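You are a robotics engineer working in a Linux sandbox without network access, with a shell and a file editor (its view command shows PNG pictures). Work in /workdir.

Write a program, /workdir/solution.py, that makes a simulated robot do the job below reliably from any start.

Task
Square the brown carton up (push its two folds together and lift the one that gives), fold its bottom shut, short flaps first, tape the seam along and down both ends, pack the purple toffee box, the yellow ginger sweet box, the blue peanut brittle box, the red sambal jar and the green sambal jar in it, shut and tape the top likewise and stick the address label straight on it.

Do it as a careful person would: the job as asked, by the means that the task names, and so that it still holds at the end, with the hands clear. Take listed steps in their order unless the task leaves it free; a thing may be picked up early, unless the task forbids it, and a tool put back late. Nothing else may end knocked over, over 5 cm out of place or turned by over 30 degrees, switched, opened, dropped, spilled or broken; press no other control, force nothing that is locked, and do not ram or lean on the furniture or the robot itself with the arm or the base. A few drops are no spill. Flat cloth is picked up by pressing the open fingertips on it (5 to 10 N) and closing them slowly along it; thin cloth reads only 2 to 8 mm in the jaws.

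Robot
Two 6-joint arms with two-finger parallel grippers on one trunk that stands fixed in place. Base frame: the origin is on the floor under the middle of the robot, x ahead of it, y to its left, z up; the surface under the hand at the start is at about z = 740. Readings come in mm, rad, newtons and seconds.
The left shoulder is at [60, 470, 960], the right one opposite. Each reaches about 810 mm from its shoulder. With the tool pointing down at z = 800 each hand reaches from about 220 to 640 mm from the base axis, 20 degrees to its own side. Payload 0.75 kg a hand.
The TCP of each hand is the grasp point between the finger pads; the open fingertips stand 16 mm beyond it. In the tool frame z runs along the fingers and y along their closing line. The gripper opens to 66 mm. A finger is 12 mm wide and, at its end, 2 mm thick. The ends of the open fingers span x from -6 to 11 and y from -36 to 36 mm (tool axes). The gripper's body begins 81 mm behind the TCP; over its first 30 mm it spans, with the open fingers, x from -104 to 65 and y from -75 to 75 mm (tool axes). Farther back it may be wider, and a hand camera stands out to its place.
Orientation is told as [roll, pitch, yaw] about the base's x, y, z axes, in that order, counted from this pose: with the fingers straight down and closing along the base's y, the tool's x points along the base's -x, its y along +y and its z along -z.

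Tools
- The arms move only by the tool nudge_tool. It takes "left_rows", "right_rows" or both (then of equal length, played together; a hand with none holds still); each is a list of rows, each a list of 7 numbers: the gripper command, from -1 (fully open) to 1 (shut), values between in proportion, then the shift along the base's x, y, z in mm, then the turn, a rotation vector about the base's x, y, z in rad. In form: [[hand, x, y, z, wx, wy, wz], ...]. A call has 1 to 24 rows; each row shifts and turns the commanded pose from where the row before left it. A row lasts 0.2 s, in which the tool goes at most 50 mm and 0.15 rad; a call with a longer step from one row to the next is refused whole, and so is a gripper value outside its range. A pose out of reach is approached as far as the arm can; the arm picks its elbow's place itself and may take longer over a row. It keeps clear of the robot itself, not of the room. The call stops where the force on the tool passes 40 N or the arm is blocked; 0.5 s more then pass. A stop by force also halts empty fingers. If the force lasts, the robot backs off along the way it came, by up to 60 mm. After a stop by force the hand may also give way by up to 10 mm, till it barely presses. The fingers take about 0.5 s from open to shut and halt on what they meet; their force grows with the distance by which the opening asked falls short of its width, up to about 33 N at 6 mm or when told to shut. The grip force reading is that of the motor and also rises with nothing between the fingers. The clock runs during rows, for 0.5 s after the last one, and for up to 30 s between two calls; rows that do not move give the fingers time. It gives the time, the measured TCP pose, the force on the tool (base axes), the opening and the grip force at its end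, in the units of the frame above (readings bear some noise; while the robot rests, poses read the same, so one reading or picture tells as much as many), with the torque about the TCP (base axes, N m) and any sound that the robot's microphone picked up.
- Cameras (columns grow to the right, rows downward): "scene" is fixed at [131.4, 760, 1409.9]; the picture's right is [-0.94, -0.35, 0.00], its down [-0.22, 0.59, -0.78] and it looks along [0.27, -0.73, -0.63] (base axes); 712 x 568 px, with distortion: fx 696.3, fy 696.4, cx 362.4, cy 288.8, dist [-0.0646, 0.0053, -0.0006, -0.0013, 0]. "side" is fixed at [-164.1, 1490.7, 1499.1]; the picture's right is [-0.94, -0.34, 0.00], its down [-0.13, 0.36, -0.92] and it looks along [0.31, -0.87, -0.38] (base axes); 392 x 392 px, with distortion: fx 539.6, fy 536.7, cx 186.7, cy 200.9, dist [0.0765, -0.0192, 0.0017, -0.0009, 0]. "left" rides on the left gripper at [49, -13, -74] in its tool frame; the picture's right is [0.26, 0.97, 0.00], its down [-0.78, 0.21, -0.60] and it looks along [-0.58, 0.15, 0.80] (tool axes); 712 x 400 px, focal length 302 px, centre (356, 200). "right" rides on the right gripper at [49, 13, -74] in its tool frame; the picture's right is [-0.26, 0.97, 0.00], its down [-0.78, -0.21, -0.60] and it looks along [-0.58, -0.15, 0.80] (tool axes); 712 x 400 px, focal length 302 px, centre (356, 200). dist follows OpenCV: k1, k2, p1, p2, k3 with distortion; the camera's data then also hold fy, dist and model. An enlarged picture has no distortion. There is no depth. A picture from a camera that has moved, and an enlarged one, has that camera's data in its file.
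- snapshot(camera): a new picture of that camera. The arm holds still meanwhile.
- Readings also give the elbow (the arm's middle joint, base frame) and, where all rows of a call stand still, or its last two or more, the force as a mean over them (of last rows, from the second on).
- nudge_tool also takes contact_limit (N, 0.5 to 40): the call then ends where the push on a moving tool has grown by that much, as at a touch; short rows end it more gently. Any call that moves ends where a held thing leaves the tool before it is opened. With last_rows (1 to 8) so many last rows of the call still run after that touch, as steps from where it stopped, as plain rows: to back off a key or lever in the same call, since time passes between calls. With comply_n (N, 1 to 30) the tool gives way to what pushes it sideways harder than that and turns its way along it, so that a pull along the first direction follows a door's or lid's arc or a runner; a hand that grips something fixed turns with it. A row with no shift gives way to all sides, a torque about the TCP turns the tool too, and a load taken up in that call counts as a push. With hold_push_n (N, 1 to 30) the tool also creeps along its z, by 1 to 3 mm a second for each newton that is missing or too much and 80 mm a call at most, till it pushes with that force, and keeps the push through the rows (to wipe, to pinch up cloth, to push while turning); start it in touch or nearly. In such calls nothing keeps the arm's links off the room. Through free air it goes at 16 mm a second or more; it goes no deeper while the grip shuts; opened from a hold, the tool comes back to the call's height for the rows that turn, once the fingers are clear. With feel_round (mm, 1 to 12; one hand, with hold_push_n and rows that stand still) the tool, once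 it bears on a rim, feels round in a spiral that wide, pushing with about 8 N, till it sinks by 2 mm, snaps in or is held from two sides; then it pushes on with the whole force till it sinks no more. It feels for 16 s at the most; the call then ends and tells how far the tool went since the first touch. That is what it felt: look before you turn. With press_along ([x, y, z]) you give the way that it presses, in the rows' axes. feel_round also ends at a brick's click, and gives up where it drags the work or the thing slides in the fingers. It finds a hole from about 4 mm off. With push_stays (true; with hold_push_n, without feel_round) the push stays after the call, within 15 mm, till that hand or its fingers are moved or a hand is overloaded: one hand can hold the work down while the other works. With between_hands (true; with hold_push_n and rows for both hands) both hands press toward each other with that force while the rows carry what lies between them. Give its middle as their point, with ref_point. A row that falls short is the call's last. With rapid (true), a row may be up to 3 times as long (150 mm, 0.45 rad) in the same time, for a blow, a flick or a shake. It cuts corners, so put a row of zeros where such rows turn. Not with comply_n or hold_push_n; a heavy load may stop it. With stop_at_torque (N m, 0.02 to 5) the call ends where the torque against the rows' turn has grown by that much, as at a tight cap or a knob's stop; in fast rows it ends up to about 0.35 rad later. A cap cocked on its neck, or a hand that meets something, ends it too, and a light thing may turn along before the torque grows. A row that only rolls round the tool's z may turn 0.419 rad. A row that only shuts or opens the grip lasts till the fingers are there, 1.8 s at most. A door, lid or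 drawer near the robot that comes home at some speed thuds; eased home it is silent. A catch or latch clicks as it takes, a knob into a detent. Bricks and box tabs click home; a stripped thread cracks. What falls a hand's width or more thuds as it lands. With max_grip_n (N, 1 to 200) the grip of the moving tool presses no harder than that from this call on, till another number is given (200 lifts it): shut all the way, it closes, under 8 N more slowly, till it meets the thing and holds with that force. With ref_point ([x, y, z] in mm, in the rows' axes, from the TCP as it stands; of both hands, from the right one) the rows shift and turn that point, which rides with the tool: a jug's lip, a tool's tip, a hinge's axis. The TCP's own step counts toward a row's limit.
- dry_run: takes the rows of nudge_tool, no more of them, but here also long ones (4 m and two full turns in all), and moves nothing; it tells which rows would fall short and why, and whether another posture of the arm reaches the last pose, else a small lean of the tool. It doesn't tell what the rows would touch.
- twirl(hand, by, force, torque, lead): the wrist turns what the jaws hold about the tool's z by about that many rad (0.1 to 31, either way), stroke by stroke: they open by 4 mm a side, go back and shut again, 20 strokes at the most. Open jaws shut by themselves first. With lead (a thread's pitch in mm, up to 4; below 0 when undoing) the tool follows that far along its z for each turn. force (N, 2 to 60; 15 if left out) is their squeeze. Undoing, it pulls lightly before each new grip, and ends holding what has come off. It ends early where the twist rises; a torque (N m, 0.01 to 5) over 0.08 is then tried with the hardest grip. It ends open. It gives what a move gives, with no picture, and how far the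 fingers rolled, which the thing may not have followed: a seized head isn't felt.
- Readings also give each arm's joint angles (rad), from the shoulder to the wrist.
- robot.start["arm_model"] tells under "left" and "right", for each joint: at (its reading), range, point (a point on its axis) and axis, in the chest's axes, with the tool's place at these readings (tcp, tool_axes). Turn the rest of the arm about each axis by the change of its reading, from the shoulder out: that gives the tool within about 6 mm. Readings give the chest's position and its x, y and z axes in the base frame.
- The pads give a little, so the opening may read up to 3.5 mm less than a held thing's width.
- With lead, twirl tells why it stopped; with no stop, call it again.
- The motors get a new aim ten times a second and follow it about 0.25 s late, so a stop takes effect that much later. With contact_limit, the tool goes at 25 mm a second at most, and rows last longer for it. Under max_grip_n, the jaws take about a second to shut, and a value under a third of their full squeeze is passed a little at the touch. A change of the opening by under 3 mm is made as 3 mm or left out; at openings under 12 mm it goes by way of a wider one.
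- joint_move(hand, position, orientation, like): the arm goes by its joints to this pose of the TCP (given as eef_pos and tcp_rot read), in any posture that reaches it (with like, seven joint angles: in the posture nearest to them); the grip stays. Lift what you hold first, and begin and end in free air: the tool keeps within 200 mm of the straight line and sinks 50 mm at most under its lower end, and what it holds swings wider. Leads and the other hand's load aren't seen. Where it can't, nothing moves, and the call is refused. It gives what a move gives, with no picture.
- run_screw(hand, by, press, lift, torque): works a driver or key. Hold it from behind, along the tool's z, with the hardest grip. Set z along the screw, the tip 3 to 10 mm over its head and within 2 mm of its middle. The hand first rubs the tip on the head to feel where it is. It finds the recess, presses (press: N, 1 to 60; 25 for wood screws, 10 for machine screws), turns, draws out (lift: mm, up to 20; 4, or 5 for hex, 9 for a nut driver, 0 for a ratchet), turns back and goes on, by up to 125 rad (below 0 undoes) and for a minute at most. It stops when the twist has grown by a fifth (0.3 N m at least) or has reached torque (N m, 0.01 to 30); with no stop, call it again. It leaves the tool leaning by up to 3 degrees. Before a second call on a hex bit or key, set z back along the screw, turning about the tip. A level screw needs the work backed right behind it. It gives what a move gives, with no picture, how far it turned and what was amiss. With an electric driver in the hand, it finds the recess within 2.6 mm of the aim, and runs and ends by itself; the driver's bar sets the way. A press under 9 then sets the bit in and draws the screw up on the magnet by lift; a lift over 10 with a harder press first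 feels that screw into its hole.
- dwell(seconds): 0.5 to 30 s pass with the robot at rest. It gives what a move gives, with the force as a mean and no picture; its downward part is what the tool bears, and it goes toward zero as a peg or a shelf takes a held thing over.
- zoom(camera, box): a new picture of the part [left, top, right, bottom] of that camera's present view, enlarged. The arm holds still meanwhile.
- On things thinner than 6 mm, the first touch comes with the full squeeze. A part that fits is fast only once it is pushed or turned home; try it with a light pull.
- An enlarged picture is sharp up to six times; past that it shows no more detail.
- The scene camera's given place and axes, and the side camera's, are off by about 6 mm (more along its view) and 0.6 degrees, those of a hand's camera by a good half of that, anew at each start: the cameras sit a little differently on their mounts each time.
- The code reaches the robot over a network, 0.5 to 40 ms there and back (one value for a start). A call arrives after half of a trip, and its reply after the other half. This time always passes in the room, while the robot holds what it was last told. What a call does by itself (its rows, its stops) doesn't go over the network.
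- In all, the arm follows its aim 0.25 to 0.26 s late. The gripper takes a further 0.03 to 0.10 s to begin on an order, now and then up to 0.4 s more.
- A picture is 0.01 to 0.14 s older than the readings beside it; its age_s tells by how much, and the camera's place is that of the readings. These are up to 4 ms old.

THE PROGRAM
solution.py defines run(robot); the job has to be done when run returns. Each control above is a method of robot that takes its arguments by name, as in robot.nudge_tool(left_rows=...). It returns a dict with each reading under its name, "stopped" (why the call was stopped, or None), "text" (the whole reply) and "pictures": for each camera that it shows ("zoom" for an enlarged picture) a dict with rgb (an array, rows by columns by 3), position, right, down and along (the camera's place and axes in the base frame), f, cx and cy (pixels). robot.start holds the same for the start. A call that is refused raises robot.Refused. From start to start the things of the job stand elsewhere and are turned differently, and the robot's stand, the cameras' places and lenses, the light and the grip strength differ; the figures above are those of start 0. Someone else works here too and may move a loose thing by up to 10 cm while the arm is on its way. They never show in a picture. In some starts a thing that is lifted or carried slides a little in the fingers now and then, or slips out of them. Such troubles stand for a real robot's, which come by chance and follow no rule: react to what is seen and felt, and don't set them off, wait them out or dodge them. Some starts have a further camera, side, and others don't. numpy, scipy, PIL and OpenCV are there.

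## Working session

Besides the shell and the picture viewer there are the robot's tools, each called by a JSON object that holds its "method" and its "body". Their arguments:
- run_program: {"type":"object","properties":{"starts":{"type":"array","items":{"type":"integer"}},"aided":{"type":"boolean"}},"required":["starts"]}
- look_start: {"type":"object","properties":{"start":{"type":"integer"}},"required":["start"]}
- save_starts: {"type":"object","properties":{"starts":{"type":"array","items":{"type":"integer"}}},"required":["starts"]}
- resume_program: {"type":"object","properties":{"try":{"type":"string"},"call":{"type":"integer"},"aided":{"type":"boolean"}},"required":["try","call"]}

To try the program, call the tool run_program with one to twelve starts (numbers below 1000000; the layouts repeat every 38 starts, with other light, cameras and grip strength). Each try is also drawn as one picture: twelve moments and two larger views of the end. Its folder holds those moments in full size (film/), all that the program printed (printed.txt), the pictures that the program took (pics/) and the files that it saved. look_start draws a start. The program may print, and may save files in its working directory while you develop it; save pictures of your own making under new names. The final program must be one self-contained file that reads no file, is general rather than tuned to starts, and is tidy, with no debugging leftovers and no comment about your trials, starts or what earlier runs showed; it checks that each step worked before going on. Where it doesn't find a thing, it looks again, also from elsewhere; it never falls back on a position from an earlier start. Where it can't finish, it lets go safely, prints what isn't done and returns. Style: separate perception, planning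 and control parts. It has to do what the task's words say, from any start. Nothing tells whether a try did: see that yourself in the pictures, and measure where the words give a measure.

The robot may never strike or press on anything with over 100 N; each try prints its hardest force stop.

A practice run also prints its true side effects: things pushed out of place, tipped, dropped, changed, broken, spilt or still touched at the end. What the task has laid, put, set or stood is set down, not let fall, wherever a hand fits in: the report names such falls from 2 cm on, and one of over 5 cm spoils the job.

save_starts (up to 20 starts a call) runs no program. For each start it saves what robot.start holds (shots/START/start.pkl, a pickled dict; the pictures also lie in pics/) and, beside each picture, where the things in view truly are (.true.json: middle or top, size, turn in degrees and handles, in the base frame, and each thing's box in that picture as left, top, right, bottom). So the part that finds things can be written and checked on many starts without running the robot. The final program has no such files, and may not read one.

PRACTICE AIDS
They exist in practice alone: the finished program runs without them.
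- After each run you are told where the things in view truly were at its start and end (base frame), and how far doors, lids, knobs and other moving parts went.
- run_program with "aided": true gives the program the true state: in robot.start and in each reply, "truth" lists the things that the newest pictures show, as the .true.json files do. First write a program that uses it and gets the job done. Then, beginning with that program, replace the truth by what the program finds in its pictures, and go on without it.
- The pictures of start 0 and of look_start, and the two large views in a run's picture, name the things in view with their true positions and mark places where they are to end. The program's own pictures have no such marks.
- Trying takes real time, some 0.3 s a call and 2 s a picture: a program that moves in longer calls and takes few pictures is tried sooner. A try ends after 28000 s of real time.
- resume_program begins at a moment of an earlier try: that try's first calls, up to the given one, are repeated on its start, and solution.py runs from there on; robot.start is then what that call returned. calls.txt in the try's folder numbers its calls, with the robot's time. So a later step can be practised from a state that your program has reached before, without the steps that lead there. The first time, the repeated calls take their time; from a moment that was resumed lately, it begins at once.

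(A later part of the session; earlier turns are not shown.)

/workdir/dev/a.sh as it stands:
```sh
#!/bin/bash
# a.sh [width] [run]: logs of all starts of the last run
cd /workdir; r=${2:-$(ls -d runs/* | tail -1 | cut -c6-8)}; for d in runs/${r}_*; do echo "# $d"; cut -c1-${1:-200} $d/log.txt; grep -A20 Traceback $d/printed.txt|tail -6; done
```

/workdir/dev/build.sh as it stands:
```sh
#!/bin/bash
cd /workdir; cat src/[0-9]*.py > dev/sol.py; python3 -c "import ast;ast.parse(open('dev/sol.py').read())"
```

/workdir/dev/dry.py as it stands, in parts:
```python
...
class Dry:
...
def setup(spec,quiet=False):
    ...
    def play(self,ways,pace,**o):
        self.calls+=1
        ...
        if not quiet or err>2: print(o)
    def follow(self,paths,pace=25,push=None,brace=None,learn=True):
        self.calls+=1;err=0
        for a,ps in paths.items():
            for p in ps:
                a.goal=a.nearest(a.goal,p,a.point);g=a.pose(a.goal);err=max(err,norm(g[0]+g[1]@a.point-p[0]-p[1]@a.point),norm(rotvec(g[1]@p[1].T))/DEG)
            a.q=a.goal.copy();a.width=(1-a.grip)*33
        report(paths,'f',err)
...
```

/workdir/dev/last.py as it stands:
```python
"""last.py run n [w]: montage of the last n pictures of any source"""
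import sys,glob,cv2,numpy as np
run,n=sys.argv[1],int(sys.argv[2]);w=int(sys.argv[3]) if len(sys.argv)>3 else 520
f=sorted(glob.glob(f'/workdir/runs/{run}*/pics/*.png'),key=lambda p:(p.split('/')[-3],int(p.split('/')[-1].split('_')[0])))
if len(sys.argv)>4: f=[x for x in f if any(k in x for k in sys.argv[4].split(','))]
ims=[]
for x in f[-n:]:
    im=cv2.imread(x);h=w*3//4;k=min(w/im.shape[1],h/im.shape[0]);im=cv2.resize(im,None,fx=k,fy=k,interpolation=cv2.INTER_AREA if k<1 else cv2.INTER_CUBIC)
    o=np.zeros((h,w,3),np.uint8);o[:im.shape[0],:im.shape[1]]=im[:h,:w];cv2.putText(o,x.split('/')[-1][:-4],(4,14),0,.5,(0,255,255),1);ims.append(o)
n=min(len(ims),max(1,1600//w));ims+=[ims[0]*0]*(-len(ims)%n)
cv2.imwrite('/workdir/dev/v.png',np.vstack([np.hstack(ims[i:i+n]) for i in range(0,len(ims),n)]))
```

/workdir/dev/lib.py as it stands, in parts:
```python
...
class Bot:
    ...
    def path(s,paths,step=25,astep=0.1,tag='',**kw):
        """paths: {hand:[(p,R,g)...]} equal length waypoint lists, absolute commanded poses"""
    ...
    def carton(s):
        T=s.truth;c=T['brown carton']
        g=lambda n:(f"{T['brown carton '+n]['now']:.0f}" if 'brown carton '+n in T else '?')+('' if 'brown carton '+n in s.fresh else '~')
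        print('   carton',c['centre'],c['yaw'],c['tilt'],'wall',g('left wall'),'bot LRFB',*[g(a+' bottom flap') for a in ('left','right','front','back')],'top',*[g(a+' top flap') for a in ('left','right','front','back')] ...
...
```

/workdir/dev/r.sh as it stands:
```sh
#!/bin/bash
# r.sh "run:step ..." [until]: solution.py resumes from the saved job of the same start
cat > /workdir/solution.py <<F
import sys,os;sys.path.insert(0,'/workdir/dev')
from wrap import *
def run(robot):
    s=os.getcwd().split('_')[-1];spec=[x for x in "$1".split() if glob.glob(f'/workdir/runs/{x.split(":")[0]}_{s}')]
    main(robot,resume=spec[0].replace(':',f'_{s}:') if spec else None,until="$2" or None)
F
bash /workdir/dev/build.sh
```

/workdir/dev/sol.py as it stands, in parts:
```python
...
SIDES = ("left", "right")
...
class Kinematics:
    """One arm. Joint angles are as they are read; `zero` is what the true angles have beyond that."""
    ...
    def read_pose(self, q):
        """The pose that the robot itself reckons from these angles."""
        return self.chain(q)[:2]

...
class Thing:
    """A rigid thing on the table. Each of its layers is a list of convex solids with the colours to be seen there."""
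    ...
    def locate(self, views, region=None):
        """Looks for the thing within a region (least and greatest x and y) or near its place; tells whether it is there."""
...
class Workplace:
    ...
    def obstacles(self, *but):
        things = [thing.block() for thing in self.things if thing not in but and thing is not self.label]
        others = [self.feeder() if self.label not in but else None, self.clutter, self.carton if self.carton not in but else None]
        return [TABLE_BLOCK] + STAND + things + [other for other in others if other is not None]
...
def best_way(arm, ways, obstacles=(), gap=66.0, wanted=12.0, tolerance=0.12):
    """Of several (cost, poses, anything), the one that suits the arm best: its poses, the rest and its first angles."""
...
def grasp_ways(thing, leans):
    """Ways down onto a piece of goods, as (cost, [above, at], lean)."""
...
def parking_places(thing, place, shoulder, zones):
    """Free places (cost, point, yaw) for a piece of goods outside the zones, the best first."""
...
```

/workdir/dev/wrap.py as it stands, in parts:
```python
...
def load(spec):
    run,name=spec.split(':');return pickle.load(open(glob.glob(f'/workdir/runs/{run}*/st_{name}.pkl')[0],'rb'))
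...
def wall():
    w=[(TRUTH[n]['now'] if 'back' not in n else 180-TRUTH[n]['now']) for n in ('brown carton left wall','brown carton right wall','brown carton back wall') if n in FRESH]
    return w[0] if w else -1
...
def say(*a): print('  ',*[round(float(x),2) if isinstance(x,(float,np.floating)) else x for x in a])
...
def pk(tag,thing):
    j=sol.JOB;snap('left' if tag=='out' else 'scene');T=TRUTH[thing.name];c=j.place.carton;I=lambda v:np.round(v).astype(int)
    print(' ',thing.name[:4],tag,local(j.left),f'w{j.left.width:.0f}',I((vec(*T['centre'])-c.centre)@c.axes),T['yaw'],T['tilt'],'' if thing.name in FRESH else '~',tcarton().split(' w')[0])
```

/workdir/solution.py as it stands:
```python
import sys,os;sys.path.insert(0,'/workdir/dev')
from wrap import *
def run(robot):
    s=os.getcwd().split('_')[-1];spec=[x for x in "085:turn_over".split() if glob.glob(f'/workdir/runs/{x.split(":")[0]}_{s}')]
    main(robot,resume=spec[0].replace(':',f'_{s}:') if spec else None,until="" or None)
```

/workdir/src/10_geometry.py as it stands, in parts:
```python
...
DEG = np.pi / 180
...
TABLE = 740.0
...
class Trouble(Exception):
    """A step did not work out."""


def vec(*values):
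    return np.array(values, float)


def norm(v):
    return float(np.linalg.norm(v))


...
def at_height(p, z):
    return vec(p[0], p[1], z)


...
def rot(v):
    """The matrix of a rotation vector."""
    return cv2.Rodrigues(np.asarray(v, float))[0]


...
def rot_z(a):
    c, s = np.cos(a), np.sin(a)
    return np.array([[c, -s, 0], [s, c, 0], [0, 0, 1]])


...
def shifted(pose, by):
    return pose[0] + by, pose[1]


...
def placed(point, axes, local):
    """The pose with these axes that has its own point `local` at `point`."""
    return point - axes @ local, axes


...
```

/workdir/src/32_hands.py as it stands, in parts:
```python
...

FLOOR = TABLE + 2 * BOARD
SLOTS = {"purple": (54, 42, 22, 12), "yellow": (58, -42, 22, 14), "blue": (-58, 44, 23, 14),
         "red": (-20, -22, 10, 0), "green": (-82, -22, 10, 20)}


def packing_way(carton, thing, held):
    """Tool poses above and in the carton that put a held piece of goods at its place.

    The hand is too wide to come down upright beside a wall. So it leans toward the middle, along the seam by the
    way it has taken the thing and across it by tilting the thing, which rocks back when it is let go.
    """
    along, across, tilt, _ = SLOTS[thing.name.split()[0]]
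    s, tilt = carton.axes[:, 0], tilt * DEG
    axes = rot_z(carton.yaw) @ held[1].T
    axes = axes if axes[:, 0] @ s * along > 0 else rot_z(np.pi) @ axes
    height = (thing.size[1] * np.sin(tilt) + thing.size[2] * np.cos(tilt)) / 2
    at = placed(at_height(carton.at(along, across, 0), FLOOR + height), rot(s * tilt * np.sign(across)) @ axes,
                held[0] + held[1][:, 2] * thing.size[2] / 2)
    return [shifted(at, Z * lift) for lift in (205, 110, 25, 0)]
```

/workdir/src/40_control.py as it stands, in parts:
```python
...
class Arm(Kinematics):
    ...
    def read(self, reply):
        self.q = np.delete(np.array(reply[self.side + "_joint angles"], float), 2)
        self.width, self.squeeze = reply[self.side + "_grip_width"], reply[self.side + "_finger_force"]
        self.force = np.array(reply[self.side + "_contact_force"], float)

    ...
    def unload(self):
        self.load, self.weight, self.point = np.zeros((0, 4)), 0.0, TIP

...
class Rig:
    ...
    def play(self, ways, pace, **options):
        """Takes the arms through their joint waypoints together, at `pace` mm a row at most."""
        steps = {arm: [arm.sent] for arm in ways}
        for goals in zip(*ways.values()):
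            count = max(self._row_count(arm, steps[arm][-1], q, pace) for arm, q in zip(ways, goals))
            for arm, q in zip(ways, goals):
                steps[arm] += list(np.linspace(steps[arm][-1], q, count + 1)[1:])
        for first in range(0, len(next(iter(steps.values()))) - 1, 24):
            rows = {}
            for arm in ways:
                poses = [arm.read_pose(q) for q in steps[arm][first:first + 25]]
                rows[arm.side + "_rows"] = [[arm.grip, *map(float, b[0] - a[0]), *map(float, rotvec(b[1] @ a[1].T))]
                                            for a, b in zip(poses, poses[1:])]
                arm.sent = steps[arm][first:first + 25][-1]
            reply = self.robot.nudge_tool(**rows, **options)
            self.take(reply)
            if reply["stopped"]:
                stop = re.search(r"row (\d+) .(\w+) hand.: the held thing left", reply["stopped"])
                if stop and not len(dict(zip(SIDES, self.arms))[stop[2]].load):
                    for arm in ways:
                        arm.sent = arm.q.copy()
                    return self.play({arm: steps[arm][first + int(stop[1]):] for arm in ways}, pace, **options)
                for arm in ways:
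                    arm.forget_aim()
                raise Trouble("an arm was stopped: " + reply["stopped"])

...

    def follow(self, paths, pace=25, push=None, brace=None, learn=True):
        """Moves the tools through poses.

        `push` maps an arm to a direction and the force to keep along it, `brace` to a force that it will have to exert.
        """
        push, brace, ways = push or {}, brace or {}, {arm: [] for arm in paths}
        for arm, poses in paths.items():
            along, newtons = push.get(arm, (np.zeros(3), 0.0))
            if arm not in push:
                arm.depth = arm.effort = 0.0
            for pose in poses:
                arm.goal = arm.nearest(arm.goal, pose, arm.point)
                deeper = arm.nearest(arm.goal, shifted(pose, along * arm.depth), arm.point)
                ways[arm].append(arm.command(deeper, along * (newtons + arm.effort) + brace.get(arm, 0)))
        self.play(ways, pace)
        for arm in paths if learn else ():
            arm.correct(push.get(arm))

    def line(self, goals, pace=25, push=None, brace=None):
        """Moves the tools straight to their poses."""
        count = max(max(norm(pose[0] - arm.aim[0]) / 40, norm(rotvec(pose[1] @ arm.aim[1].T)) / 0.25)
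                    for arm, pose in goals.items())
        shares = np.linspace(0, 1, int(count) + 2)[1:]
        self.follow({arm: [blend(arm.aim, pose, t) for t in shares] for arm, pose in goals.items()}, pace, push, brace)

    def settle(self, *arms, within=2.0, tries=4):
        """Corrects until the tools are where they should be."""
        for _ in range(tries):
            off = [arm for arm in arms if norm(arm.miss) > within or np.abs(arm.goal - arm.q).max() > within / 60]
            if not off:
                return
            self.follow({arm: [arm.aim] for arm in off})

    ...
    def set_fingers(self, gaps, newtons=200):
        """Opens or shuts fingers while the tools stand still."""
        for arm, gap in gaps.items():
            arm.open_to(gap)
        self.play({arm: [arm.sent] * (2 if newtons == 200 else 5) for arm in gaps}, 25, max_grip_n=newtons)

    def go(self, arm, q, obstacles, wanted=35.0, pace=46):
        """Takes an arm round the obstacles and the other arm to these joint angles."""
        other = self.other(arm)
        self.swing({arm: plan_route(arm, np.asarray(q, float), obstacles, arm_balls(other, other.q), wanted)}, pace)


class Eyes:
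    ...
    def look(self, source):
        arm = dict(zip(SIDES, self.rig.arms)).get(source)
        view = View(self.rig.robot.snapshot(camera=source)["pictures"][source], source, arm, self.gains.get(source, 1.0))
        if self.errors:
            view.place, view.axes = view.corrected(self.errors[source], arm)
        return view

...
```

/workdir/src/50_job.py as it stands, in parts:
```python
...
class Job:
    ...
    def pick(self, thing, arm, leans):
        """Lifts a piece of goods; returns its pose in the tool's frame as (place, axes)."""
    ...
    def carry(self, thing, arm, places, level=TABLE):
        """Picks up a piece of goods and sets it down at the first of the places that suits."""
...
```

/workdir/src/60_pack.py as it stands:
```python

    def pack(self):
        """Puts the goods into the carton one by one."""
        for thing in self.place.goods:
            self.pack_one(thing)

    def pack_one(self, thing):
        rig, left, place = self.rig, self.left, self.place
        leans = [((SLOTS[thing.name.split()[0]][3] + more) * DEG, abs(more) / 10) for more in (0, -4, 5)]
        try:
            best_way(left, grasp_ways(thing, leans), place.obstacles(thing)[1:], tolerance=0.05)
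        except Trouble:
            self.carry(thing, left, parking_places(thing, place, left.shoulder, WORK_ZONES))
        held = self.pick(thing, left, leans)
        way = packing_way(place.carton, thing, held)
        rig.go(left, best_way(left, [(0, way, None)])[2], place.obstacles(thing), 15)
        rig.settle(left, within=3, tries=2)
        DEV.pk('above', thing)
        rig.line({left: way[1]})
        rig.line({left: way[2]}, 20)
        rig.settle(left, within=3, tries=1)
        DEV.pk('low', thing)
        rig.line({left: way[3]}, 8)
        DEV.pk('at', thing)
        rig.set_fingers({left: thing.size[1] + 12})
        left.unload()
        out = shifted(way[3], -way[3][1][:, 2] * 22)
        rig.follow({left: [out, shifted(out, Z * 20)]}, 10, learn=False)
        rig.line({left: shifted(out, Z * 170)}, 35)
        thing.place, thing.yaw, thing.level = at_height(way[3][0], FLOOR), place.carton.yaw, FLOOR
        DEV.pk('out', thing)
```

```bash
cd /workdir; cat src/22_models.py; sed -n 1,82p src/52_square.py
```

```text
def liking(**weights):
    """How much each colour class speaks for a thing. What isn't named speaks against it, but for DARK."""
    return np.array([{"dark": 0, **weights}.get(name, -1) for name in COLOURS], np.float32)


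class Evidence:
    """Pictures, weighed for one kind of thing."""

    def __init__(self, views, weights):
        self.views, self.weights = views, weights
        self.maps = [weights[view.colours] for view in views]

    def score(self, parts):
        total = 0.0
        for view, weights in zip(self.views, self.maps):
            window, mask = view.outline(parts)
            if mask.size:
                total += cv2.mean(weights[window], mask)[0] * cv2.countNonZero(mask)
        return total

    def support(self, parts):
        """How many pixels within the outlines speak for the thing, and their share of those that tell anything."""
        seen = np.concatenate([weights[window][mask > 0] for weights, (window, mask)
                               in zip(self.maps, (view.outline(parts) for view in self.views))] + [[]])
        pro, contra = seen[seen > 0].sum(), -seen[seen < 0].sum()
        return pro, pro / (pro + contra + 1)


def best_values(score, start, steps, stiffness=0.0, rounds=2):
    """The values near `start` that score best; `stiffness` holds them near it."""
    start, steps = np.asarray(start, float), np.asarray(steps, float)
    x = np.zeros(len(start))
    for size in 0.5 ** np.arange(rounds):
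        simplex = x + size * np.vstack([np.zeros(len(x)), np.eye(len(x))])
        x = minimize(lambda v: np.sum(stiffness * v ** 2) - score(start + v * steps), x, method="Nelder-Mead",
                     options=dict(initial_simplex=simplex, xatol=0.04, fatol=np.inf, maxfev=60 * len(x),
                                  adaptive=len(x) > 4)).x
    return start + x * steps


def slab(centre, size):
    return np.tile(box_corners(size) + centre, (3, 1))


def drum(centre, diameter, height):
    ring = np.array([heading(a) for a in np.arange(12) * np.pi / 6]) * diameter * 0.512
    return np.vstack([ring - Z * height / 2, ring + Z * height / 2]) + centre


class Thing:
    """A rigid thing on the table. Each of its layers is a list of convex solids with the colours to be seen there."""

    def __init__(self, name, size, layers, period=np.pi, middle=0.0):
        self.name, self.size, self.period, self.middle = name, vec(*size), period, middle
        self.layers = [(np.array(solids), weights) for solids, weights in layers]
        self.place, self.yaw, self.level = None, 0.0, TABLE

    @property
    def round(self):
        return self.period == 0

    def block(self):
        return Block(self.place + Z * self.size[2] / 2, self.size, self.yaw)

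    def _parts(self, solids, values):
        return solids @ rot_z(0.0 if self.round else values[2]).T + at_height(values, self.level)

    def _guesses(self, views, region):
        (x0, y0), (x1, y1) = region
        grid = np.stack(np.meshgrid(np.arange(x0, x1, 5.0), np.arange(y0, y1, 5.0), [self.level + self.size[2] - 2]), -1)[:, :, 0]
        votes = np.array([self.layers[0][1][view.colours_at(grid)] for view in views])
        votes = np.where(votes > 0, 3 * votes ** 2, votes).sum(axis=0) / ((votes != 0).sum(axis=0) + 1)
        votes = cv2.GaussianBlur(np.maximum(votes, 0).astype(np.float32), (0, 0), self.size[:2].min() / 12)
        for _ in range(5):
            peak = grid[np.unravel_index(votes.argmax(), votes.shape)]
            votes[np.linalg.norm(grid - peak, axis=2) < self.size[:2].min() * 0.45] = 0
            yaws = [0.0] if self.round else np.arange(0, self.period, 15 * DEG)
            yield [vec(*(peak - heading(yaw) * self.middle)[:2], yaw) for yaw in yaws]

    def locate(self, views, region=None):
        """Looks for the thing within a region (least and greatest x and y) or near its place; tells whether it is there."""
        region = region or (self.place[:2] - 135, self.place[:2] + 135)
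        layers = [(Evidence(views, weights), solids) for solids, weights in self.layers]

        def score(values):
            return sum(evidence.score(self._parts(solids, values)) for evidence, solids in layers)

        count = 2 if self.round else 3
        guesses = sorted((max(group, key=score) for group in self._guesses(views, region)), key=score)[-3:]
        best = max((best_values(score, guess[:count], (10, 10, 0.15)[:count]) for guess in guesses), key=score)
        pixels, share = self.found = layers[0][0].support(self._parts(layers[0][1], best))
        if pixels < 150 or share < 0.55:
            return False
        self.place, self.yaw = at_height(best, self.level), 0.0 if self.round else wrap(best[2], self.period)
        return True


def make_goods():
    others = dict(purple=-0.5, yellow=-0.5, blue=-0.5, red=-0.3, green=-0.3)
    goods = []
    for name, size in (("purple toffee box", (105, 48, 32)), ("yellow ginger sweet box", (85, 50, 30)),
                       ("blue peanut brittle box", (95, 45, 35))):
        colour = name.split()[0]
        body = [slab(Z * size[2] / 2, size)], liking(**{**others, colour: 1}, white=0, other=0, card=-0.5, cloth=-0.6,
                                                      orange=0.7 if colour == "yellow" else -1)
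        print_on_top = [slab(Z * size[2], vec(*size) * (0.9, 0.58, 0))], liking(white=0.5, other=0.2, card=0)
        goods.append(Thing(name, size, [body, print_on_top]))
    for colour in ("red", "green"):
        lid = [drum(Z * 52, 51, 16)], liking(**{**others, colour: 1}, white=-0.5, other=-0.5)
        goods.append(Thing(colour + " sambal jar", (51, 51, 60), [lid], period=0))
    return goods


def make_gun():
    body = [slab((-88, -17, 29), (132, 25, 24)), drum(vec(35, 9, 29), 109, 48)], liking(red=1, orange=1, card=0.5, other=0)
    red = [slab((-88, -17, 29), (132, 25, 24)), drum(vec(35, 9, 54), 74, 1)], liking(red=1, other=0)
    return Thing("tape gun", (307, 125, 58), [body, red], 2 * np.pi, 35.0)


GUN_GRIP, ROLLER, ROLLER_RADIUS = vec(-44, -17, 24), vec(141, -50, 29), 14.0


def gun_seat(pitch, forward=0.0, upward=0.0):
    """The pose of the tape gun in the frame of the tool that holds its handle at this pitch."""
    axes = frame(mix(-Z, X, pitch), y=-Y).T
    return -axes @ (GUN_GRIP + (forward, 0, upward)), axes


def find_gun_seat(gun, views, tool):
    """How the gun has settled between the fingers."""
    layers = [(Evidence(views, weights), solids) for solids, weights in
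              ((gun.layers[0][0], liking(red=1, orange=1, card=0, other=0)), gun.layers[1])]

    def parts(solids, values):
        place, axes = chained(tool, gun_seat(*values))
        return solids @ axes.T + place

    best = best_values(lambda v: sum(e.score(parts(solids, v)) for e, solids in layers), (45 * DEG, 0, 0), (0.08, 4, 3), 30.0, 3)
    pixels, share = layers[0][0].support(parts(layers[0][1], best))
    DEV.say('seat', best[0] / DEG, best[1:], pixels, share)
    if pixels < 5000 or share < 0.8:
        raise Trouble("the tape gun is not in the hand as it should be")
    return gun_seat(*best)


def make_label():
    sheet = [slab(Z * 75, (76, 114, 0))], liking(white=1, other=0, red=0, dark=-0.1)
    inner, outer = ([slab(Z * 75, (76 + rim, 114 + rim, 0))] for rim in (6, 50))
    white = 1.0 * (np.arange(len(COLOURS)) == WHITE)
    return Thing("address label", (76, 114, 75), [sheet, (inner, white), (outer, -white)])


def make_blank():
    """The carton as it lies flat; its x runs from the left fold to the right one."""
    return Thing("flat carton", (410, 271, 12), [([slab(Z * 6, (412, 270, 9))], liking(card=1, orange=0.3, red=0))])


def find_table(views):
    """The least and greatest x and y of the table's top."""
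    xs, ys = np.arange(60, 1000, 5.0), np.arange(-1000, 1000, 5.0)
    grid = np.stack(np.meshgrid(xs, ys, [TABLE], indexing="ij"), -1)[:, :, 0]
    seen = np.array([view.colours_at(grid) for view in views])
    top = cv2.morphologyEx(((seen == CLOTH).sum(axis=0) > 0.5 * (seen != DARK).sum(axis=0)).astype(np.uint8),
                           cv2.MORPH_OPEN, np.ones((3, 3), np.uint8))
    rows, columns = np.nonzero(top.sum(axis=1) > 20)[0], np.nonzero(top.sum(axis=0) > 20)[0]
    if not len(rows) or not len(columns):
        raise Trouble("the table was not seen")
    return vec(xs[rows[0]], ys[columns[0]]), vec(xs[rows[-1]], ys[columns[-1]])




class Workplace:
    """What is known of the table and the things on it."""

    def __init__(self):
        self.goods, self.gun, self.label, self.blank = make_goods(), make_gun(), make_label(), make_blank()
        self.low = self.high = self.clutter = self.carton = None

    @property
    def things(self):
        return self.goods + [self.gun, self.label] + [self.blank] * (self.carton is None)

    def find(self, views, things):
        """Looks all over the table; returns the things that were not found."""
        return [thing for thing in things if not thing.locate(views, (self.low, self.high))]

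    def note_clutter(self, points):
        """Keeps those points above the table that belong to no known thing."""
        points = points[(points[:, 2] > TABLE + 15) & (points[:, :2] > self.low).all(axis=1) & (points[:, :2] < self.high).all(axis=1)]
        points = points[np.min([thing.block().distance(points) for thing in self.things], axis=0) > 25]
        if len(points) > 4:
            points = points[cKDTree(points).query(points, 4)[0][:, 3] < 45]
            self.clutter = Cloud(np.vstack([points, points * (1, 1, 0.5) + Z * TABLE / 2])) if len(points) else None

    def feeder(self):
        """The label with the feeder that holds it out toward the robot."""
        return Block(self.label.place + self.behind_label() * 14 + Z * 38, (120, 142, 76), self.label.yaw)

    def behind_label(self):
        along = heading(self.label.yaw + np.pi / 2)
        return along * np.sign(along[0])

    def obstacles(self, *but):
        things = [thing.block() for thing in self.things if thing not in but and thing is not self.label]
        others = [self.feeder() if self.label not in but else None, self.clutter, self.carton if self.carton not in but else None]
        return [TABLE_BLOCK] + STAND + things + [other for other in others if other is not None]

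    def square_up(self):
        """Pushes the folds together, lifts the one that gives and bends the creases on until they rest square."""
        for bite in (4.0, 5.0, 3.2, 4.4, 5.6):
            self.place_blank()
            hands = FoldHands(self.left, self.right, self.place.blank, bite)
            opened = self.open_blank(hands)
            if opened:
                self.bend_over(hands)
            self.left.point = self.right.point = TIP
            if opened:
                self.watch()
                self.see_carton(corner=True, reach=20)
                return
        raise Trouble("the flat carton would not open")

    def open_blank(self, hands):
        """The left fingertips are a stop for one fold; the right outer fingertip bites into the other and lifts it."""
        rig, left, right, u = self.rig, self.left, self.right, hands.u
        left.open_to(0)
        right.open_to(hands.GAP)
        a, b = self.place.blank.place - u * 216, self.place.blank.place + u * 218 + Z * 3.5
        for arm, pose in ((left, hands.stop(a + Z * 45)), (right, hands.lifter(b + Z * 45))):
            rig.go(arm, best_way(arm, [(0, [pose], None)])[2], self.place.obstacles(), 12)
        rig.line({left: hands.stop(a + Z * 14), right: hands.lifter(b + Z * 14)})
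        rig.settle(left, right, within=2.5, tries=2)
        rig.follow({left: [hands.stop(a)], right: [hands.lifter(b)]})
        rig.press({left: (-Z, 4), right: (-Z, 4)})
        a = left.where
        b = at_height(a + u * 412, right.where[2])
        rig.ease(left, right)
        span = 0.0
        for lift, newtons in ((0, 5), (0, 10), (0, 17), (10, 18), (22, 17), (40, 13), (60, 10), (78, 8)):
            rig.follow({left: [hands.stop(a)], right: [hands.lifter(b + Z * lift, hands.steep - lift / 8)]}, 6,
                       {left: (-Z, 5), right: (-u, newtons)}, {left: u * max(0, newtons - 4), right: -Z * 4 * (lift == 0)})
            DEV.sq('l', lift, right.miss)
            span = span if lift else norm(right.where - left.where)
            if span < 394:
                break
        else:
            if norm(right.where - left.where) < span - 4.5:
                return True
            rig.follow({right: [hands.lifter(b + u * 4 + Z * 6)]}, 10)
        rig.line({arm: shifted(arm.now, Z * 70 + u * 15 * arm.sign) for arm in rig.arms})
        return False

    def bend_over(self, hands):
        """Raises the short walls and leans them well past upright, so that they spring back square."""
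        rig, left, right, u = self.rig, self.left, self.right, hands.u
        a = left.where
        hinge = a + u * 2 * HALF_LENGTH + Z * BOARD
        done = np.arctan2(right.where[2] - hinge[2], (right.where - hinge) @ u) / DEG
        rig.ease(left, right)
        for degrees in (43, 56, 68, 80, 90):
            arc = np.linspace(done, degrees, 3)[1:]
            shifts = [u * np.interp(t, (30, 85), (0, 115)) for t in arc]
            radial = mix(u, Z, degrees * DEG)
            rig.follow({right: [hands.on_arc(hinge + s, t) for t, s in zip(arc, shifts)],
                        left: [hands.stop(a + s, np.interp(t, (40, 80), (52, 43))) for t, s in zip(arc, shifts)]},
                       10, {right: (-radial, 7)}, {left: u * 8 - Z * 2, right: cross(radial, hands.v) * degrees / 28})
            DEV.sq('a', degrees, right.miss)
            done = degrees
        hinge = at_height(left.where + u * 2 * HALF_LENGTH, hinge[2])
        for degrees in (96, 112):
            radial = mix(u, Z, degrees * DEG)
            rig.follow({right: [hands.on_arc(hinge, degrees)]}, 10, {right: (-radial, 13)}, {right: cross(radial, hands.v) * 4})
            if degrees < 100:
                rig.follow({left: [shifted(left.aim, Z * 15 - u * 50), shifted(left.aim, Z * 110 - u * 160)]}, 35)
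            DEV.sq('a', degrees, right.miss)
        for degrees in (124, 134, 134):
            rig.follow({right: [hands.on_arc(hinge, degrees)]}, 10, brace={right: -Z * 10})
            hinge = hinge - flat(right.miss)
            DEV.sq('a', degrees, right.miss)
        rig.wait(4)
        rig.follow({right: [hands.on_arc(hinge, t, more) for t, more in ((125, 2), (112, 6), (100, 12), (90, 25), (90, 90))]}, 12)
        self.place.carton = Carton(at_height(hinge - u * HALF_LENGTH, TABLE + BOARD + HALF_WIDTH),
                                   np.column_stack([u, Z, -hands.v]), np.pi / 2)

    def see_carton(self, **options):
        self.place.carton = self.place.carton.fitted(self.eyes.look_all(), **options)
        DEV.seen()
        return self.place.carton
```

```bash
cd /workdir; python3 - <<'E'
import re
s=open('src/32_hands.py').read()
i=s.index('FLOOR = TABLE')
s=s[:i]+'''FLOOR = TABLE + 2 * BOARD


class Slot:
    """A place in the carton. The hand is too wide to come down upright beside a wall.

    So it leans toward the middle: along the seam by the way it has taken the thing, and across it by tilting the
    thing, which rocks back when it is let go. It comes down `spare` beyond the place, with its camera toward `facing`.
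    """

    def __init__(self, along, across, tilt, lean, spare, facing, level=FLOOR):
        self.along, self.across, self.tilt, self.lean = along, across, tilt * DEG, lean * DEG
        self.spare, self.facing, self.level = spare, facing, level

    def way(self, carton, thing, held, aside=0.0):
        """Tool poses above the carton, on its floor before the place, and at the place."""
        s, n = carton.axes[:, 0], carton.axes[:, 1]
        axes = rot_z(carton.yaw) @ held[1].T
        axes = axes if axes[:, 0] @ s * self.facing > 0 else rot_z(np.pi) @ axes
        height = (thing.size[1] * np.sin(self.tilt) + thing.size[2] * np.cos(self.tilt)) / 2
        at = placed(at_height(carton.at(self.along, self.across, 0), self.level + height),
                    rot(s * self.tilt * np.sign(self.across)) @ axes, held[0] + held[1][:, 2] * thing.size[2] / 2)
        rail = (at[0] - at[1][:, 2] * 85 - carton.centre) @ n
        before = shifted(at, s * self.spare + n * (aside - rail))
        return [shifted(before, Z * (205 + FLOOR - self.level)), shifted(before, Z * 22), shifted(before, Z * 7), shifted(at, Z * 3), at]


SLOTS = {"red": Slot(-88, 24, 14, 22, 8, -1), "green": Slot(-88, -24, 14, 22, 8, -1), "purple": Slot(-2, 30, 19, 0, 12, 1),
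         "blue": Slot(0, -42, 24, 0, 12, 1), "yellow": Slot(-12, 40, 22, 0, 0, -1, FLOOR + 32)}
'''
open('src/32_hands.py','w').write(s)
open('src/60_pack.py','w').write('''
    def pack(self):
        """Puts the goods into the carton, so that its far end stays free for the flap there."""
        for colour, slot in SLOTS.items():
            self.pack_one(next(thing for thing in self.place.goods if thing.name.startswith(colour)), slot)

    def pack_one(self, thing, slot):
        rig, left, place = self.rig, self.left, self.place
        leans = [(slot.lean + more * DEG, abs(more) / 10) for more in (0, -3, 4)]
        try:
            best_way(left, grasp_ways(thing, leans), place.obstacles(thing)[1:], tolerance=0.05)
        except Trouble:
            self.carry(thing, left, parking_places(thing, place, left.shoulder, WORK_ZONES))
        held = self.pick(thing, left, leans)
        rig.go(left, best_way(left, [(0, slot.way(place.carton, thing, held), None)])[2], place.obstacles(thing), 15)
        for aside in (0, 7, -7, 13, -13):
            above, low, *rest = slot.way(place.carton, thing, held, aside)
            rig.line({left: above})
            rig.settle(left, within=3, tries=2)
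            DEV.pk('above', thing)
            if rig.feel(left, low, 14):
                break
        else:
            raise Trouble("the hand could not get into the carton")
        rig.settle(left, within=3, tries=1)
        DEV.pk('low', thing)
        rig.follow({left: rest}, 8, learn=False)
        DEV.pk('at', thing)
        rig.set_fingers({left: thing.size[1] + 12})
        left.unload()
        out = shifted(rest[-1], -rest[-1][1][:, 2] * 22)
        rig.follow({left: [out, shifted(low, Z * 25), above]}, 25, learn=False)
        thing.place, thing.yaw, thing.level = at_height(rest[-1][0], slot.level), place.carton.yaw, slot.level
        DEV.pk('out', thing)
        DEV.say(thing.locate([self.eyes.look("left")]), thing.found, (thing.place - place.carton.centre) @ place.carton.axes)
''')
s=open('src/40_control.py').read()
s=s.replace('''    def follow(self, paths, pace=25, push=None, brace=None, learn=True):''','''    def follow(self, paths, pace=25, push=None, brace=None, learn=True, **options):''')
s=s.replace('''        self.play(ways, pace)
        for arm in paths if learn''','''        self.play(ways, pace, **options)
        for arm in paths if learn''')
s=s.replace('''    def line(self, goals, pace=25, push=None, brace=None):''','''    def line(self, goals, pace=25, push=None, brace=None, **options):''')
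s=s.replace('''for arm, pose in goals.items()}, pace, push, brace)
''','''for arm, pose in goals.items()}, pace, push, brace, **options)

    def feel(self, arm, pose, newtons):
        """Moves a tool straight to a pose unless it meets something; tells whether it got there."""
        try:
            self.line({arm: pose}, contact_limit=newtons)
        except Touch:
            return False
        return True
''')
s=s.replace('''                raise Trouble("an arm was stopped: " + reply["stopped"])''','''                raise (Slip if stop else Touch)("an arm was " + reply["stopped"])''')
open('src/40_control.py','w').write(s)
s=open('src/10_geometry.py').read()
s=s.replace('''    """A step did not work out."""
''','''    """A step did not work out."""


class Touch(Trouble):
    """An arm has met something."""


class Slip(Trouble):
    """What a hand held has left it."""
''')
open('src/10_geometry.py','w').write(s)
s=open('dev/dry.py').read()
s=s.replace('brace=None,learn=True):','brace=None,learn=True,**o):')
open('dev/dry.py','w').write(s)
E
dev/r.sh "085:turn_over"; cd dev; python3 - <<'E'
from dry import *
j=setup('085_start26:turn_over'); j.fake=47
Thing.found=0
j.pack()
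E
```

```text
s1 l q[  14   22  106  -21   35 -129] mg0.75 body160 link231 st199 ob33 apart791
f l q[  14   24  107  -22   32 -127] mg0.75 body160 link222 st196 ob14 apart795
f l q[  14   30  108  -27   26 -121] mg0.65 body160 link205 st187 ob-2 apart804
f l q[  14   19  105  -19   38 -131] mg0.71 body162 link241 st202 ob53 apart786
s3 l q[ 54  42  41  14 118  61] mg0.07 body125 link188 st162 ob251 apart432
f l q[ 54  42  41  14 118  61] mg0.07 body125 link188 st162 ob251 apart432
f l q[54 49 64 12 89 55] mg0.32 body4 link70 st144 ob236 apart474
f l q[54 50 66 12 86 55] mg0.30 body-4 link55 st136 ob235 apart480
f l q[ 54  41  42  14 118  61] mg0.08 body125 link189 st163 ob251 apart433
s2 l q[  4  11 124   3  66   1] mg0.87 body225 link297 st170 ob34 apart829
f l q[  4  14 124   3  62   1] mg0.86 body225 link290 st169 ob16 apart831
f l q[  4  21 125   3  54   0] mg0.81 body225 link276 st152 ob2 apart835
f l q[  4   8 122   3  70   1] mg0.89 body227 link305 st171 ob53 apart829
s2 l q[50 30 62 27 89 48] mg0.58 body125 link212 st186 ob151 apart443
f l q[50 30 62 27 89 48] mg0.58 body125 link212 st186 ob151 apart443
f l q[50 41 79 30 64 35] mg0.46 body4 link58 st146 ob-13 apart487
f l q[51 42 81 31 61 34] mg0.43 body-4 link40 st138 ob-11 apart493
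f l q[50 30 62 27 89 48] mg0.58 body125 link212 st186 ob171 apart443
s2 l q[  -8   32   84    1   62 -100] mg0.61 body272 link332 st183 ob60 apart861
f l q[  -8   36   86    1   56 -100] mg0.54 body270 link329 st177 ob22 apart863
f l q[  -8   41   86    1   51 -100] mg0.45 body270 link324 st169 ob4 apart865
f l q[  -8   32   84    1   62 -100] mg0.61 body272 link332 st183 ob59 apart861
s2 l q[  53   49   29  -10  115 -130] mg0.09 body107 link159 st146 ob145 apart423
f l q[  53   49   28  -11  116 -131] mg0.08 body107 link158 st145 ob145 apart423
f l q[  53   54   55   -9   85 -124] mg0.23 body6 link61 st135 ob15 apart470
f l q[  54   54   59   -9   81 -123] mg0.22 body4 link48 st134 ob3 apart473
f l q[  53   48   30  -10  114 -130] mg0.11 body107 link162 st147 ob166 apart424
s2 l q[10 53 47 -1 63  8] mg0.25 body198 link225 st148 ob57 apart811
f l q[10 55 50 -1 58  8] mg0.20 body198 link212 st143 ob20 apart816
f l q[10 59 51 -1 53  9] mg0.13 body198 link201 st135 ob5 apart822
f l q[10 53 47 -1 63  8] mg0.25 body198 link225 st148 ob56 apart811
s1 l q[ 16  36  80 -14  68 110] mg0.55 body142 link197 st178 ob76 apart762
f l q[ 16  42  82 -15  60 113] mg0.44 body142 link169 st167 ob48 apart776
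f l q[ 16  44  82 -15  58 113] mg0.40 body141 link162 st163 ob47 apart780
f l q[ 16  36  80 -14  68 110] mg0.55 body142 link197 st178 ob57 apart762
s1 l q[10 33 83  1 62 98] mg0.60 body162 link240 st182 ob57 apart808
f l q[10 37 85  1 57 98] mg0.53 body162 link224 st177 ob20 apart814
f l q[10 41 85  1 51 98] mg0.45 body162 link209 st168 ob5 apart819
f l q[10 33 83  1 62 98] mg0.60 body162 link240 st182 ob56 apart808
s3 l q[  47   29   67   18   65 -136] mg0.62 body100 link200 st187 ob150 apart448
f l q[  47   29   67   18   65 -136] mg0.62 body100 link200 st187 ob150 apart448
f l q[  47   41   81   25   39 -148] mg0.42 body7 link44 st163 ob16 apart503
f l q[  49   43   83   26   36 -149] mg0.41 body6 link25 st147 ob10 apart505
f l q[  47   28   67   18   65 -137] mg0.62 body100 link200 st188 ob166 apart448
s2 l q[ -1  16 112   1  50 -48] mg0.89 body237 link320 st206 ob62 apart843
f l q[ -1  21 114   1  44 -48] mg0.81 body235 link307 st200 ob24 apart845
f l q[ -1  27 114   1  36 -48] mg0.70 body235 link295 st191 ob3 apart846
f l q[ -1  16 112   1  50 -48] mg0.89 body237 link320 st206 ob61 apart843
s2 l q[ 55  45  36 -11 114  52] mg0.14 body104 link172 st154 ob141 apart418
f l q[ 55  45  36 -11 114  52] mg0.14 body104 link172 st154 ob141 apart418
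f l q[ 55  50  58 -10  89  57] mg0.31 body7 link87 st145 ob7 apart454
f l q[ 55  50  61 -10  86  58] mg0.29 body10 link72 st143 ob-7 apart463
f l q[ 55  45  37 -11 114  52] mg0.15 body104 link173 st155 ob155 apart419
```

```bash
cd /workdir; sed -i 's/Slot(-88, 24, 14, 22, 8, -1)/Slot(-87, 24, 14, 24, 8, -1)/; s/Slot(-88, -24, 14, 22, 8, -1)/Slot(-87, -24, 14, 24, 8, -1)/' src/32_hands.py; dev/r.sh "085:turn_over"
```

```text
(no output)
```

{"method": "resume_program", "body": {"try": "085_start26", "call": 337, "aided": true}}

```text
start 26: the program ran to its end; ended at 551 s after 104 calls; force stops 0; side effects: green sambal jar was let fall 3 cm into its place; picture: runs/087_start26/film.png
truly, at the start (base frame, mm): brown carton middle [465.0, 85.0, 742.0], turned -90.0 degrees; purple toffee box middle [489.0, 298.0, 756.0], turned -166.0 degrees; brown carton inside top [420.0, 85.0, 828.0], turned -90.0 degrees; yellow ginger sweet box middle [442.0, 471.0, 755.0], turned 134.0 degrees; blue peanut brittle box middle [679.0, 365.0, 757.0], turned 179.0 degrees; red sambal jar middle [332.0, 299.0, 770.0], turned 37.0 degrees; green sambal jar middle [319.0, 446.0, 770.0], turned -176.0 degrees; address label middle [685.0, -250.0, 815.0], turned -90.0 degrees; brown carton back bottom flap middle [371.0, -85.0, 752.0], turned to 0.0 degrees (shut 90.0, open 0.0); brown carton front bottom flap middle [371.0, 85.0, 742.0], turned to 0.0 degrees (shut 90.0, open 0.0); brown carton left bottom flap middle [375.0, 120.0, 749.0], turned to 0.0 degrees (shut 90.0, open 0.0); brown carton back wall middle [465.0, -85.0, 752.0], turned to 178.0 degrees (shut 90.0, open 0.0); brown carton left wall middle [465.0, 120.0, 749.0], turned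 to 2.0 degrees (shut 90.0, open 0.0); brown carton back top flap middle [559.0, -85.0, 752.0], turned to 0.0 degrees (shut 90.0, open 0.0); brown carton front top flap middle [559.0, 85.0, 742.0], turned to 0.0 degrees (shut 90.0, open 0.0); brown carton left top flap middle [555.0, 120.0, 749.0], turned to 0.0 degrees (shut 90.0, open 0.0)
truly, at the end (base frame, mm): brown carton middle [390.0, -30.0, 792.0], turned 180.0 degrees; purple toffee box middle [387.0, 90.0, 763.0], turned -177.0 degrees; brown carton inside top [391.0, 57.0, 748.0], turned 180.0 degrees; yellow ginger sweet box middle [442.0, 471.0, 755.0], turned 134.0 degrees; blue peanut brittle box middle [679.0, 365.0, 757.0], turned 179.0 degrees; red sambal jar middle [299.0, 91.0, 777.0], turned 178.0 degrees; green sambal jar middle [311.0, 3.0, 777.0], turned -173.0 degrees; address label middle [685.0, -250.0, 815.0], turned -90.0 degrees; brown carton back top flap middle [385.0, 143.0, 886.0], turned to 0.8 degrees (shut 90.0, open 0.0); red tape gun middle [472.0, -370.0, 769.0], turned 2.0 degrees; brown carton left top flap middle [510.0, 57.0, 882.0], turned to -0.0 degrees (shut 90.0, open 0.0); brown carton right top flap middle [266.0, 58.0, 882.0], turned to 0.1 degrees (shut 90.0, open 0.0)
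truly, parts that move: brown carton back bottom flap turns from 90 (shut) to 0 (open) degrees: 0 at the start, 0 to 90.2 on the way, 90.2 at the end; brown carton front bottom flap turns from 90 (shut) to 0 (open) degrees: 0 at the start, 0 to 90.2 on the way, 90.2 at the end; brown carton left bottom flap turns from 90 (shut) to 0 (open) degrees: 0 at the start, 0 to 89.9 on the way, 89.9 at the end; brown carton back wall turns from 90 (shut) to 0 (open) degrees: 178 at the start, 92.1 to 178 on the way, 92.1 at the end; brown carton left wall turns from 90 (shut) to 0 (open) degrees: 2 at the start, 2 to 87.9 on the way, 87.9 at the end; brown carton back top flap turns from 90 (shut) to 0 (open) degrees: 0 at the start, 0 to 0.9 on the way, 0.8 at the end; brown carton front top flap turns from 90 (shut) to 0 (open) degrees: 0 at the start, -4.4 to 0.4 on the way, -1.4 at the end; brown carton left top flap turns from 90 (shut) to 0 (open) degrees: 0 at the start, 0 to 0 on the way, -0 at the end
```

```bash
cd /workdir; dev/a.sh; python3 dev/last.py 087 2 700 left
```

```text
# runs/087_start26
  red  above L[-88  22 193]m[1 0 0]F[ 1 -1  0] w49 [-76  19 192] 174.0 14  T[390, -30, 792] 180/90
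  red  low L[-88  21  11]m[ 1  1 -1]F[0 0 0] w49 [-76  18  11] 174.0 14  T[390, -30, 792] 180/90
  red  at L[-93  26 -13]m[-2 -2  0]F[ 3 -2  6] w49 [-81  23 -12] 175.0 14  T[390, -30, 792] 180/90
  red  out L[-88  22 184]m[1 0 8]F[-1  0 -2] w63 [-80  24 -17] 174.0 0  T[390, -30, 792] 180/90
   True (np.float64(2239.0), np.float64(0.9751742160278746)) [-83.7  27.5 -46.8]
  gree above L[-89 -22 193]m[ 0 -1  0]F[ 1 -3  0] w49 [-76 -25 193] -174.0 14  T[390, -30, 792] 180/90
  gree low L[-88 -25  16]m[-1  3 -6]F[ 1 -1 12] w49 [-75 -29  17] -174.0 15  T[390, -30, 792] 180/90
  gree at L[-87 -38  15]m[-10  14 -27]F[ 2 -4 24] w49 [-75 -41  16] -173.0 18  T[390, -30, 792] 180/90
  [372]  left hand out of reach, approached as far as the arm can: row 1 (row 1: the arm can't take that pose from this posture; short by 0.0 mm and 0.105 rad)
  gree out L[-89 -21 175]m[ 0 -1 17]F[ 0  1 -2] w63 [-76 -53 -17] -173.0 0  T[390, -30, 792] 180/90
   True (np.float64(2402.0), np.float64(0.9958540630182421)) [-78.2 -50.2 -46.8]
  [386]  left hand out of reach, approached as far as the arm can: row 12 (row 12: joint 5 at its end (1 is at the shoulder); short by 10.0 mm and 0.035 rad)
  LAG left 84
  LAG left 83
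  LAG left 86
  LAG left 85
  purp above L[ 30  58 177]m[-18 -20  -5]F[-3  5 -3] w48 [ 30  52 184] -175.0 19  T[390, -30, 792] 180/90
  [391] stopped in row 9 (left hand): the force on the tool changed by as much as was asked; the commanded pose now lies on the row's line, as far along as the tool got 
  purp above L[ 11  45 171]m[1 0 2]F[ 1 -2 -2] w48 [ 10  39 177] -179.0 20  T[390, -30, 792] 180/90
  purp low L[ 8 45 -8]m[ 4  0 -3]F[-4  4 -2] w48 [ 9 39 -1] -179.0 20  T[390, -30, 792] 180/90
  purp at L[  2  34 -29]m[-2 -2 -4]F[-3  5  2] w48 [  2  28 -22] -179.0 20  T[390, -30, 792] 180/90
  purp out L[ 18  45 178]m[-7  0 -6]F[-3  4 -1] w60 [  3  31 -31] -177.0 0  T[390, -30, 792] 180/90
   True (np.float64(2555.0), np.float64(0.8426781002638523)) [  0.5  34.  -46.8]
  [405]  left hand out of reach, approached as far as the arm can: row 2 (row 2: joint 5 at its end (1 is at the shoulder); short by 11.0 mm and 0.017 rad)
  LAG left 393
  LAG left 395
  LAG left 395
  [409]  left hand out of reach, approached as far as the arm can: row 6 (row 6: joint 5 at its end (1 is at the shoulder); short by 10.0 mm and 0.035 rad)
  LAG left 270
  [413]  left hand out of reach, approached as far as the arm can: row 1 (row 1: joint 5 at its end (1 is at the shoulder); short by 12.0 mm and 0.052 rad)
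  LAG left 467
  LAG left 465
  [416]  left hand out of reach, approached as far as the arm can: row 5 (row 5: joint 5 at its end (1 is at the shoulder); short by 16.0 mm and 0.052 rad)
  LAG left 240
  [420]  left hand out of reach, approached as far as the arm can: row 3 (row 3: joint 5 at its end (1 is at the shoulder); short by 24.0 mm and 0.087 rad)
  LAG left 451
  LAG left 451
  [423]  left hand out of reach, approached as far as the arm can: row 5 (row 5: joint 5, 6 at its end (1 is at the shoulder); short by 36.0 mm and 0.122 rad)
  LAG left 199
  [427]  left hand out of reach, approached as far as the arm can: row 2 (row 2: joint 5 at its end (1 is at the shoulder); short by 23.0 mm and 0.087 rad)
  LAG left 452
  LAG left 454
  [430]  left hand out of reach, approached as far as the arm can: row 4 (row 4: joint 6 at its end (1 is at the shoulder); short by 38.0 mm and 0.122 rad)
  LAG left 153
  LAG left 156
  LAG left 155
  LAG left 154
FAIL Trouble('the blue peanut brittle box could not be picked up') @ pack:1750 > pack_one:1758 > carry:1369 > pick:1364
== fail 440
T[390, -30, 792] 180/90 w88~,88~ B 90~ 90~ 90~ 90~ T -0 0 -1~ 1
```

View /workdir/dev/v.png

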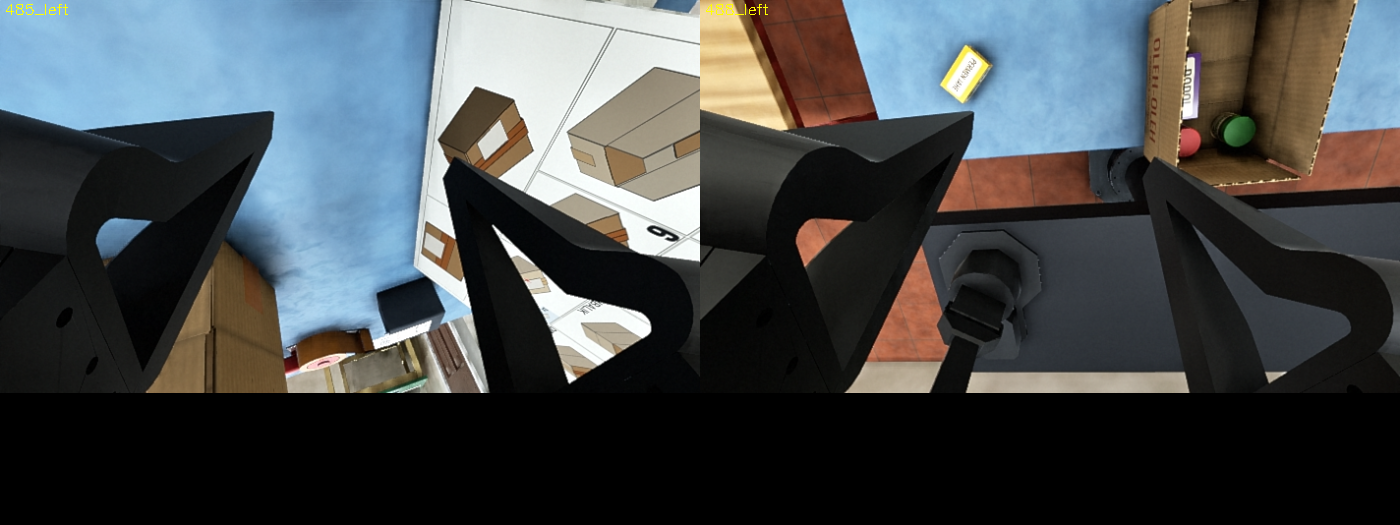

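```bash
cd /workdir; grep -n -E "^ *(37[0-3]|38[5-7]|39[01]|405) " runs/087_start26/calls.txt | cut -c1-330; python3 - <<'E'
import pickle,glob,numpy as np,sys
sys.path.insert(0,'dev')
from sol import *
f=glob.glob('shots/*/start.pkl')[0];s=pickle.load(open(f,'rb'))
print([j['range'] for j in s['arm_model']['left']['joints']] if 'joints' in s['arm_model']['left'] else s['arm_model']['left'])
for side in SIDES:
    a=Kinematics(side);q=np.delete(np.array(s[side+'_joint angles']),2);p,A=a.read_pose(q)
    print(p,s[side+'_eef_pos'],Rotation.from_matrix(A@np.diag([-1,1,-1])).as_euler('xyz'),s[side+'_tcp_rot'])
E
```

```text
370:370 474.2 s nudge_tool
371:371 474.2 s snapshot
372:372 476.0 s nudge_tool
373:373 478.7 s nudge_tool
385:385 492.6 s nudge_tool
386:386 495.6 s nudge_tool
387:387 496.8 s nudge_tool
390:390 498.4 s snapshot
391:391 505.8 s nudge_tool
405:405 525.3 s nudge_tool
{'at': [0.71314, 0.1583, 0.0, 1.55352, 0.0014, 1.45054, 0.70808], 'range': [[-3.05433, 3.05433], [-1.81514, 1.22173], [0.0, 0.0], [0.03491, 3.10669], [-3.05433, 3.05433], [-1.8326, 2.19911], [-3.05433, 3.05433]], 'point': [[60.0, 470.0, -48.0], [60.0, 470.0, 0.0], [60.0, 470.0, 0.0], [140.2, 400.6, 286.9], [290.0, 271.0, 258.8], [364.9, 206.3, 244.7], [363.2, 207.6, 140.0]], 'axis': [[0.0, 0.0, -1.0], [0.6542, 0.7563, 0.0], [0.0, 0.0, 0.0], [0.6542, 0.7563, 0.0], [-0.7488, 0.6477, 0.1405], [0.6541, 0.7564, -0.0013], [0.0165, -0.0125, 0.9998]], 'slides': [False, False, False, False, False, False, False], 'tcp': [361.7, 208.8, 45.0], 'tool_axes': [[-0.9999, 0.004, 0.0157], [0.0042, 0.9999, 0.0124], [-0.0157, 0.0125, -0.9998]]}
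[ 361.59254441  208.14279701 1004.79438384] [361.7, 208.8, 1004.8] [ 0.01178496  0.01677853 -0.00463986] [0.012, 0.016, -0.004]
[ 343.1674565   -79.9655864  1003.28961382] [342.6, -80.0, 1003.3] [-0.01684242  0.0149145   0.0069004 ] [-0.017, 0.016, 0.007]
```

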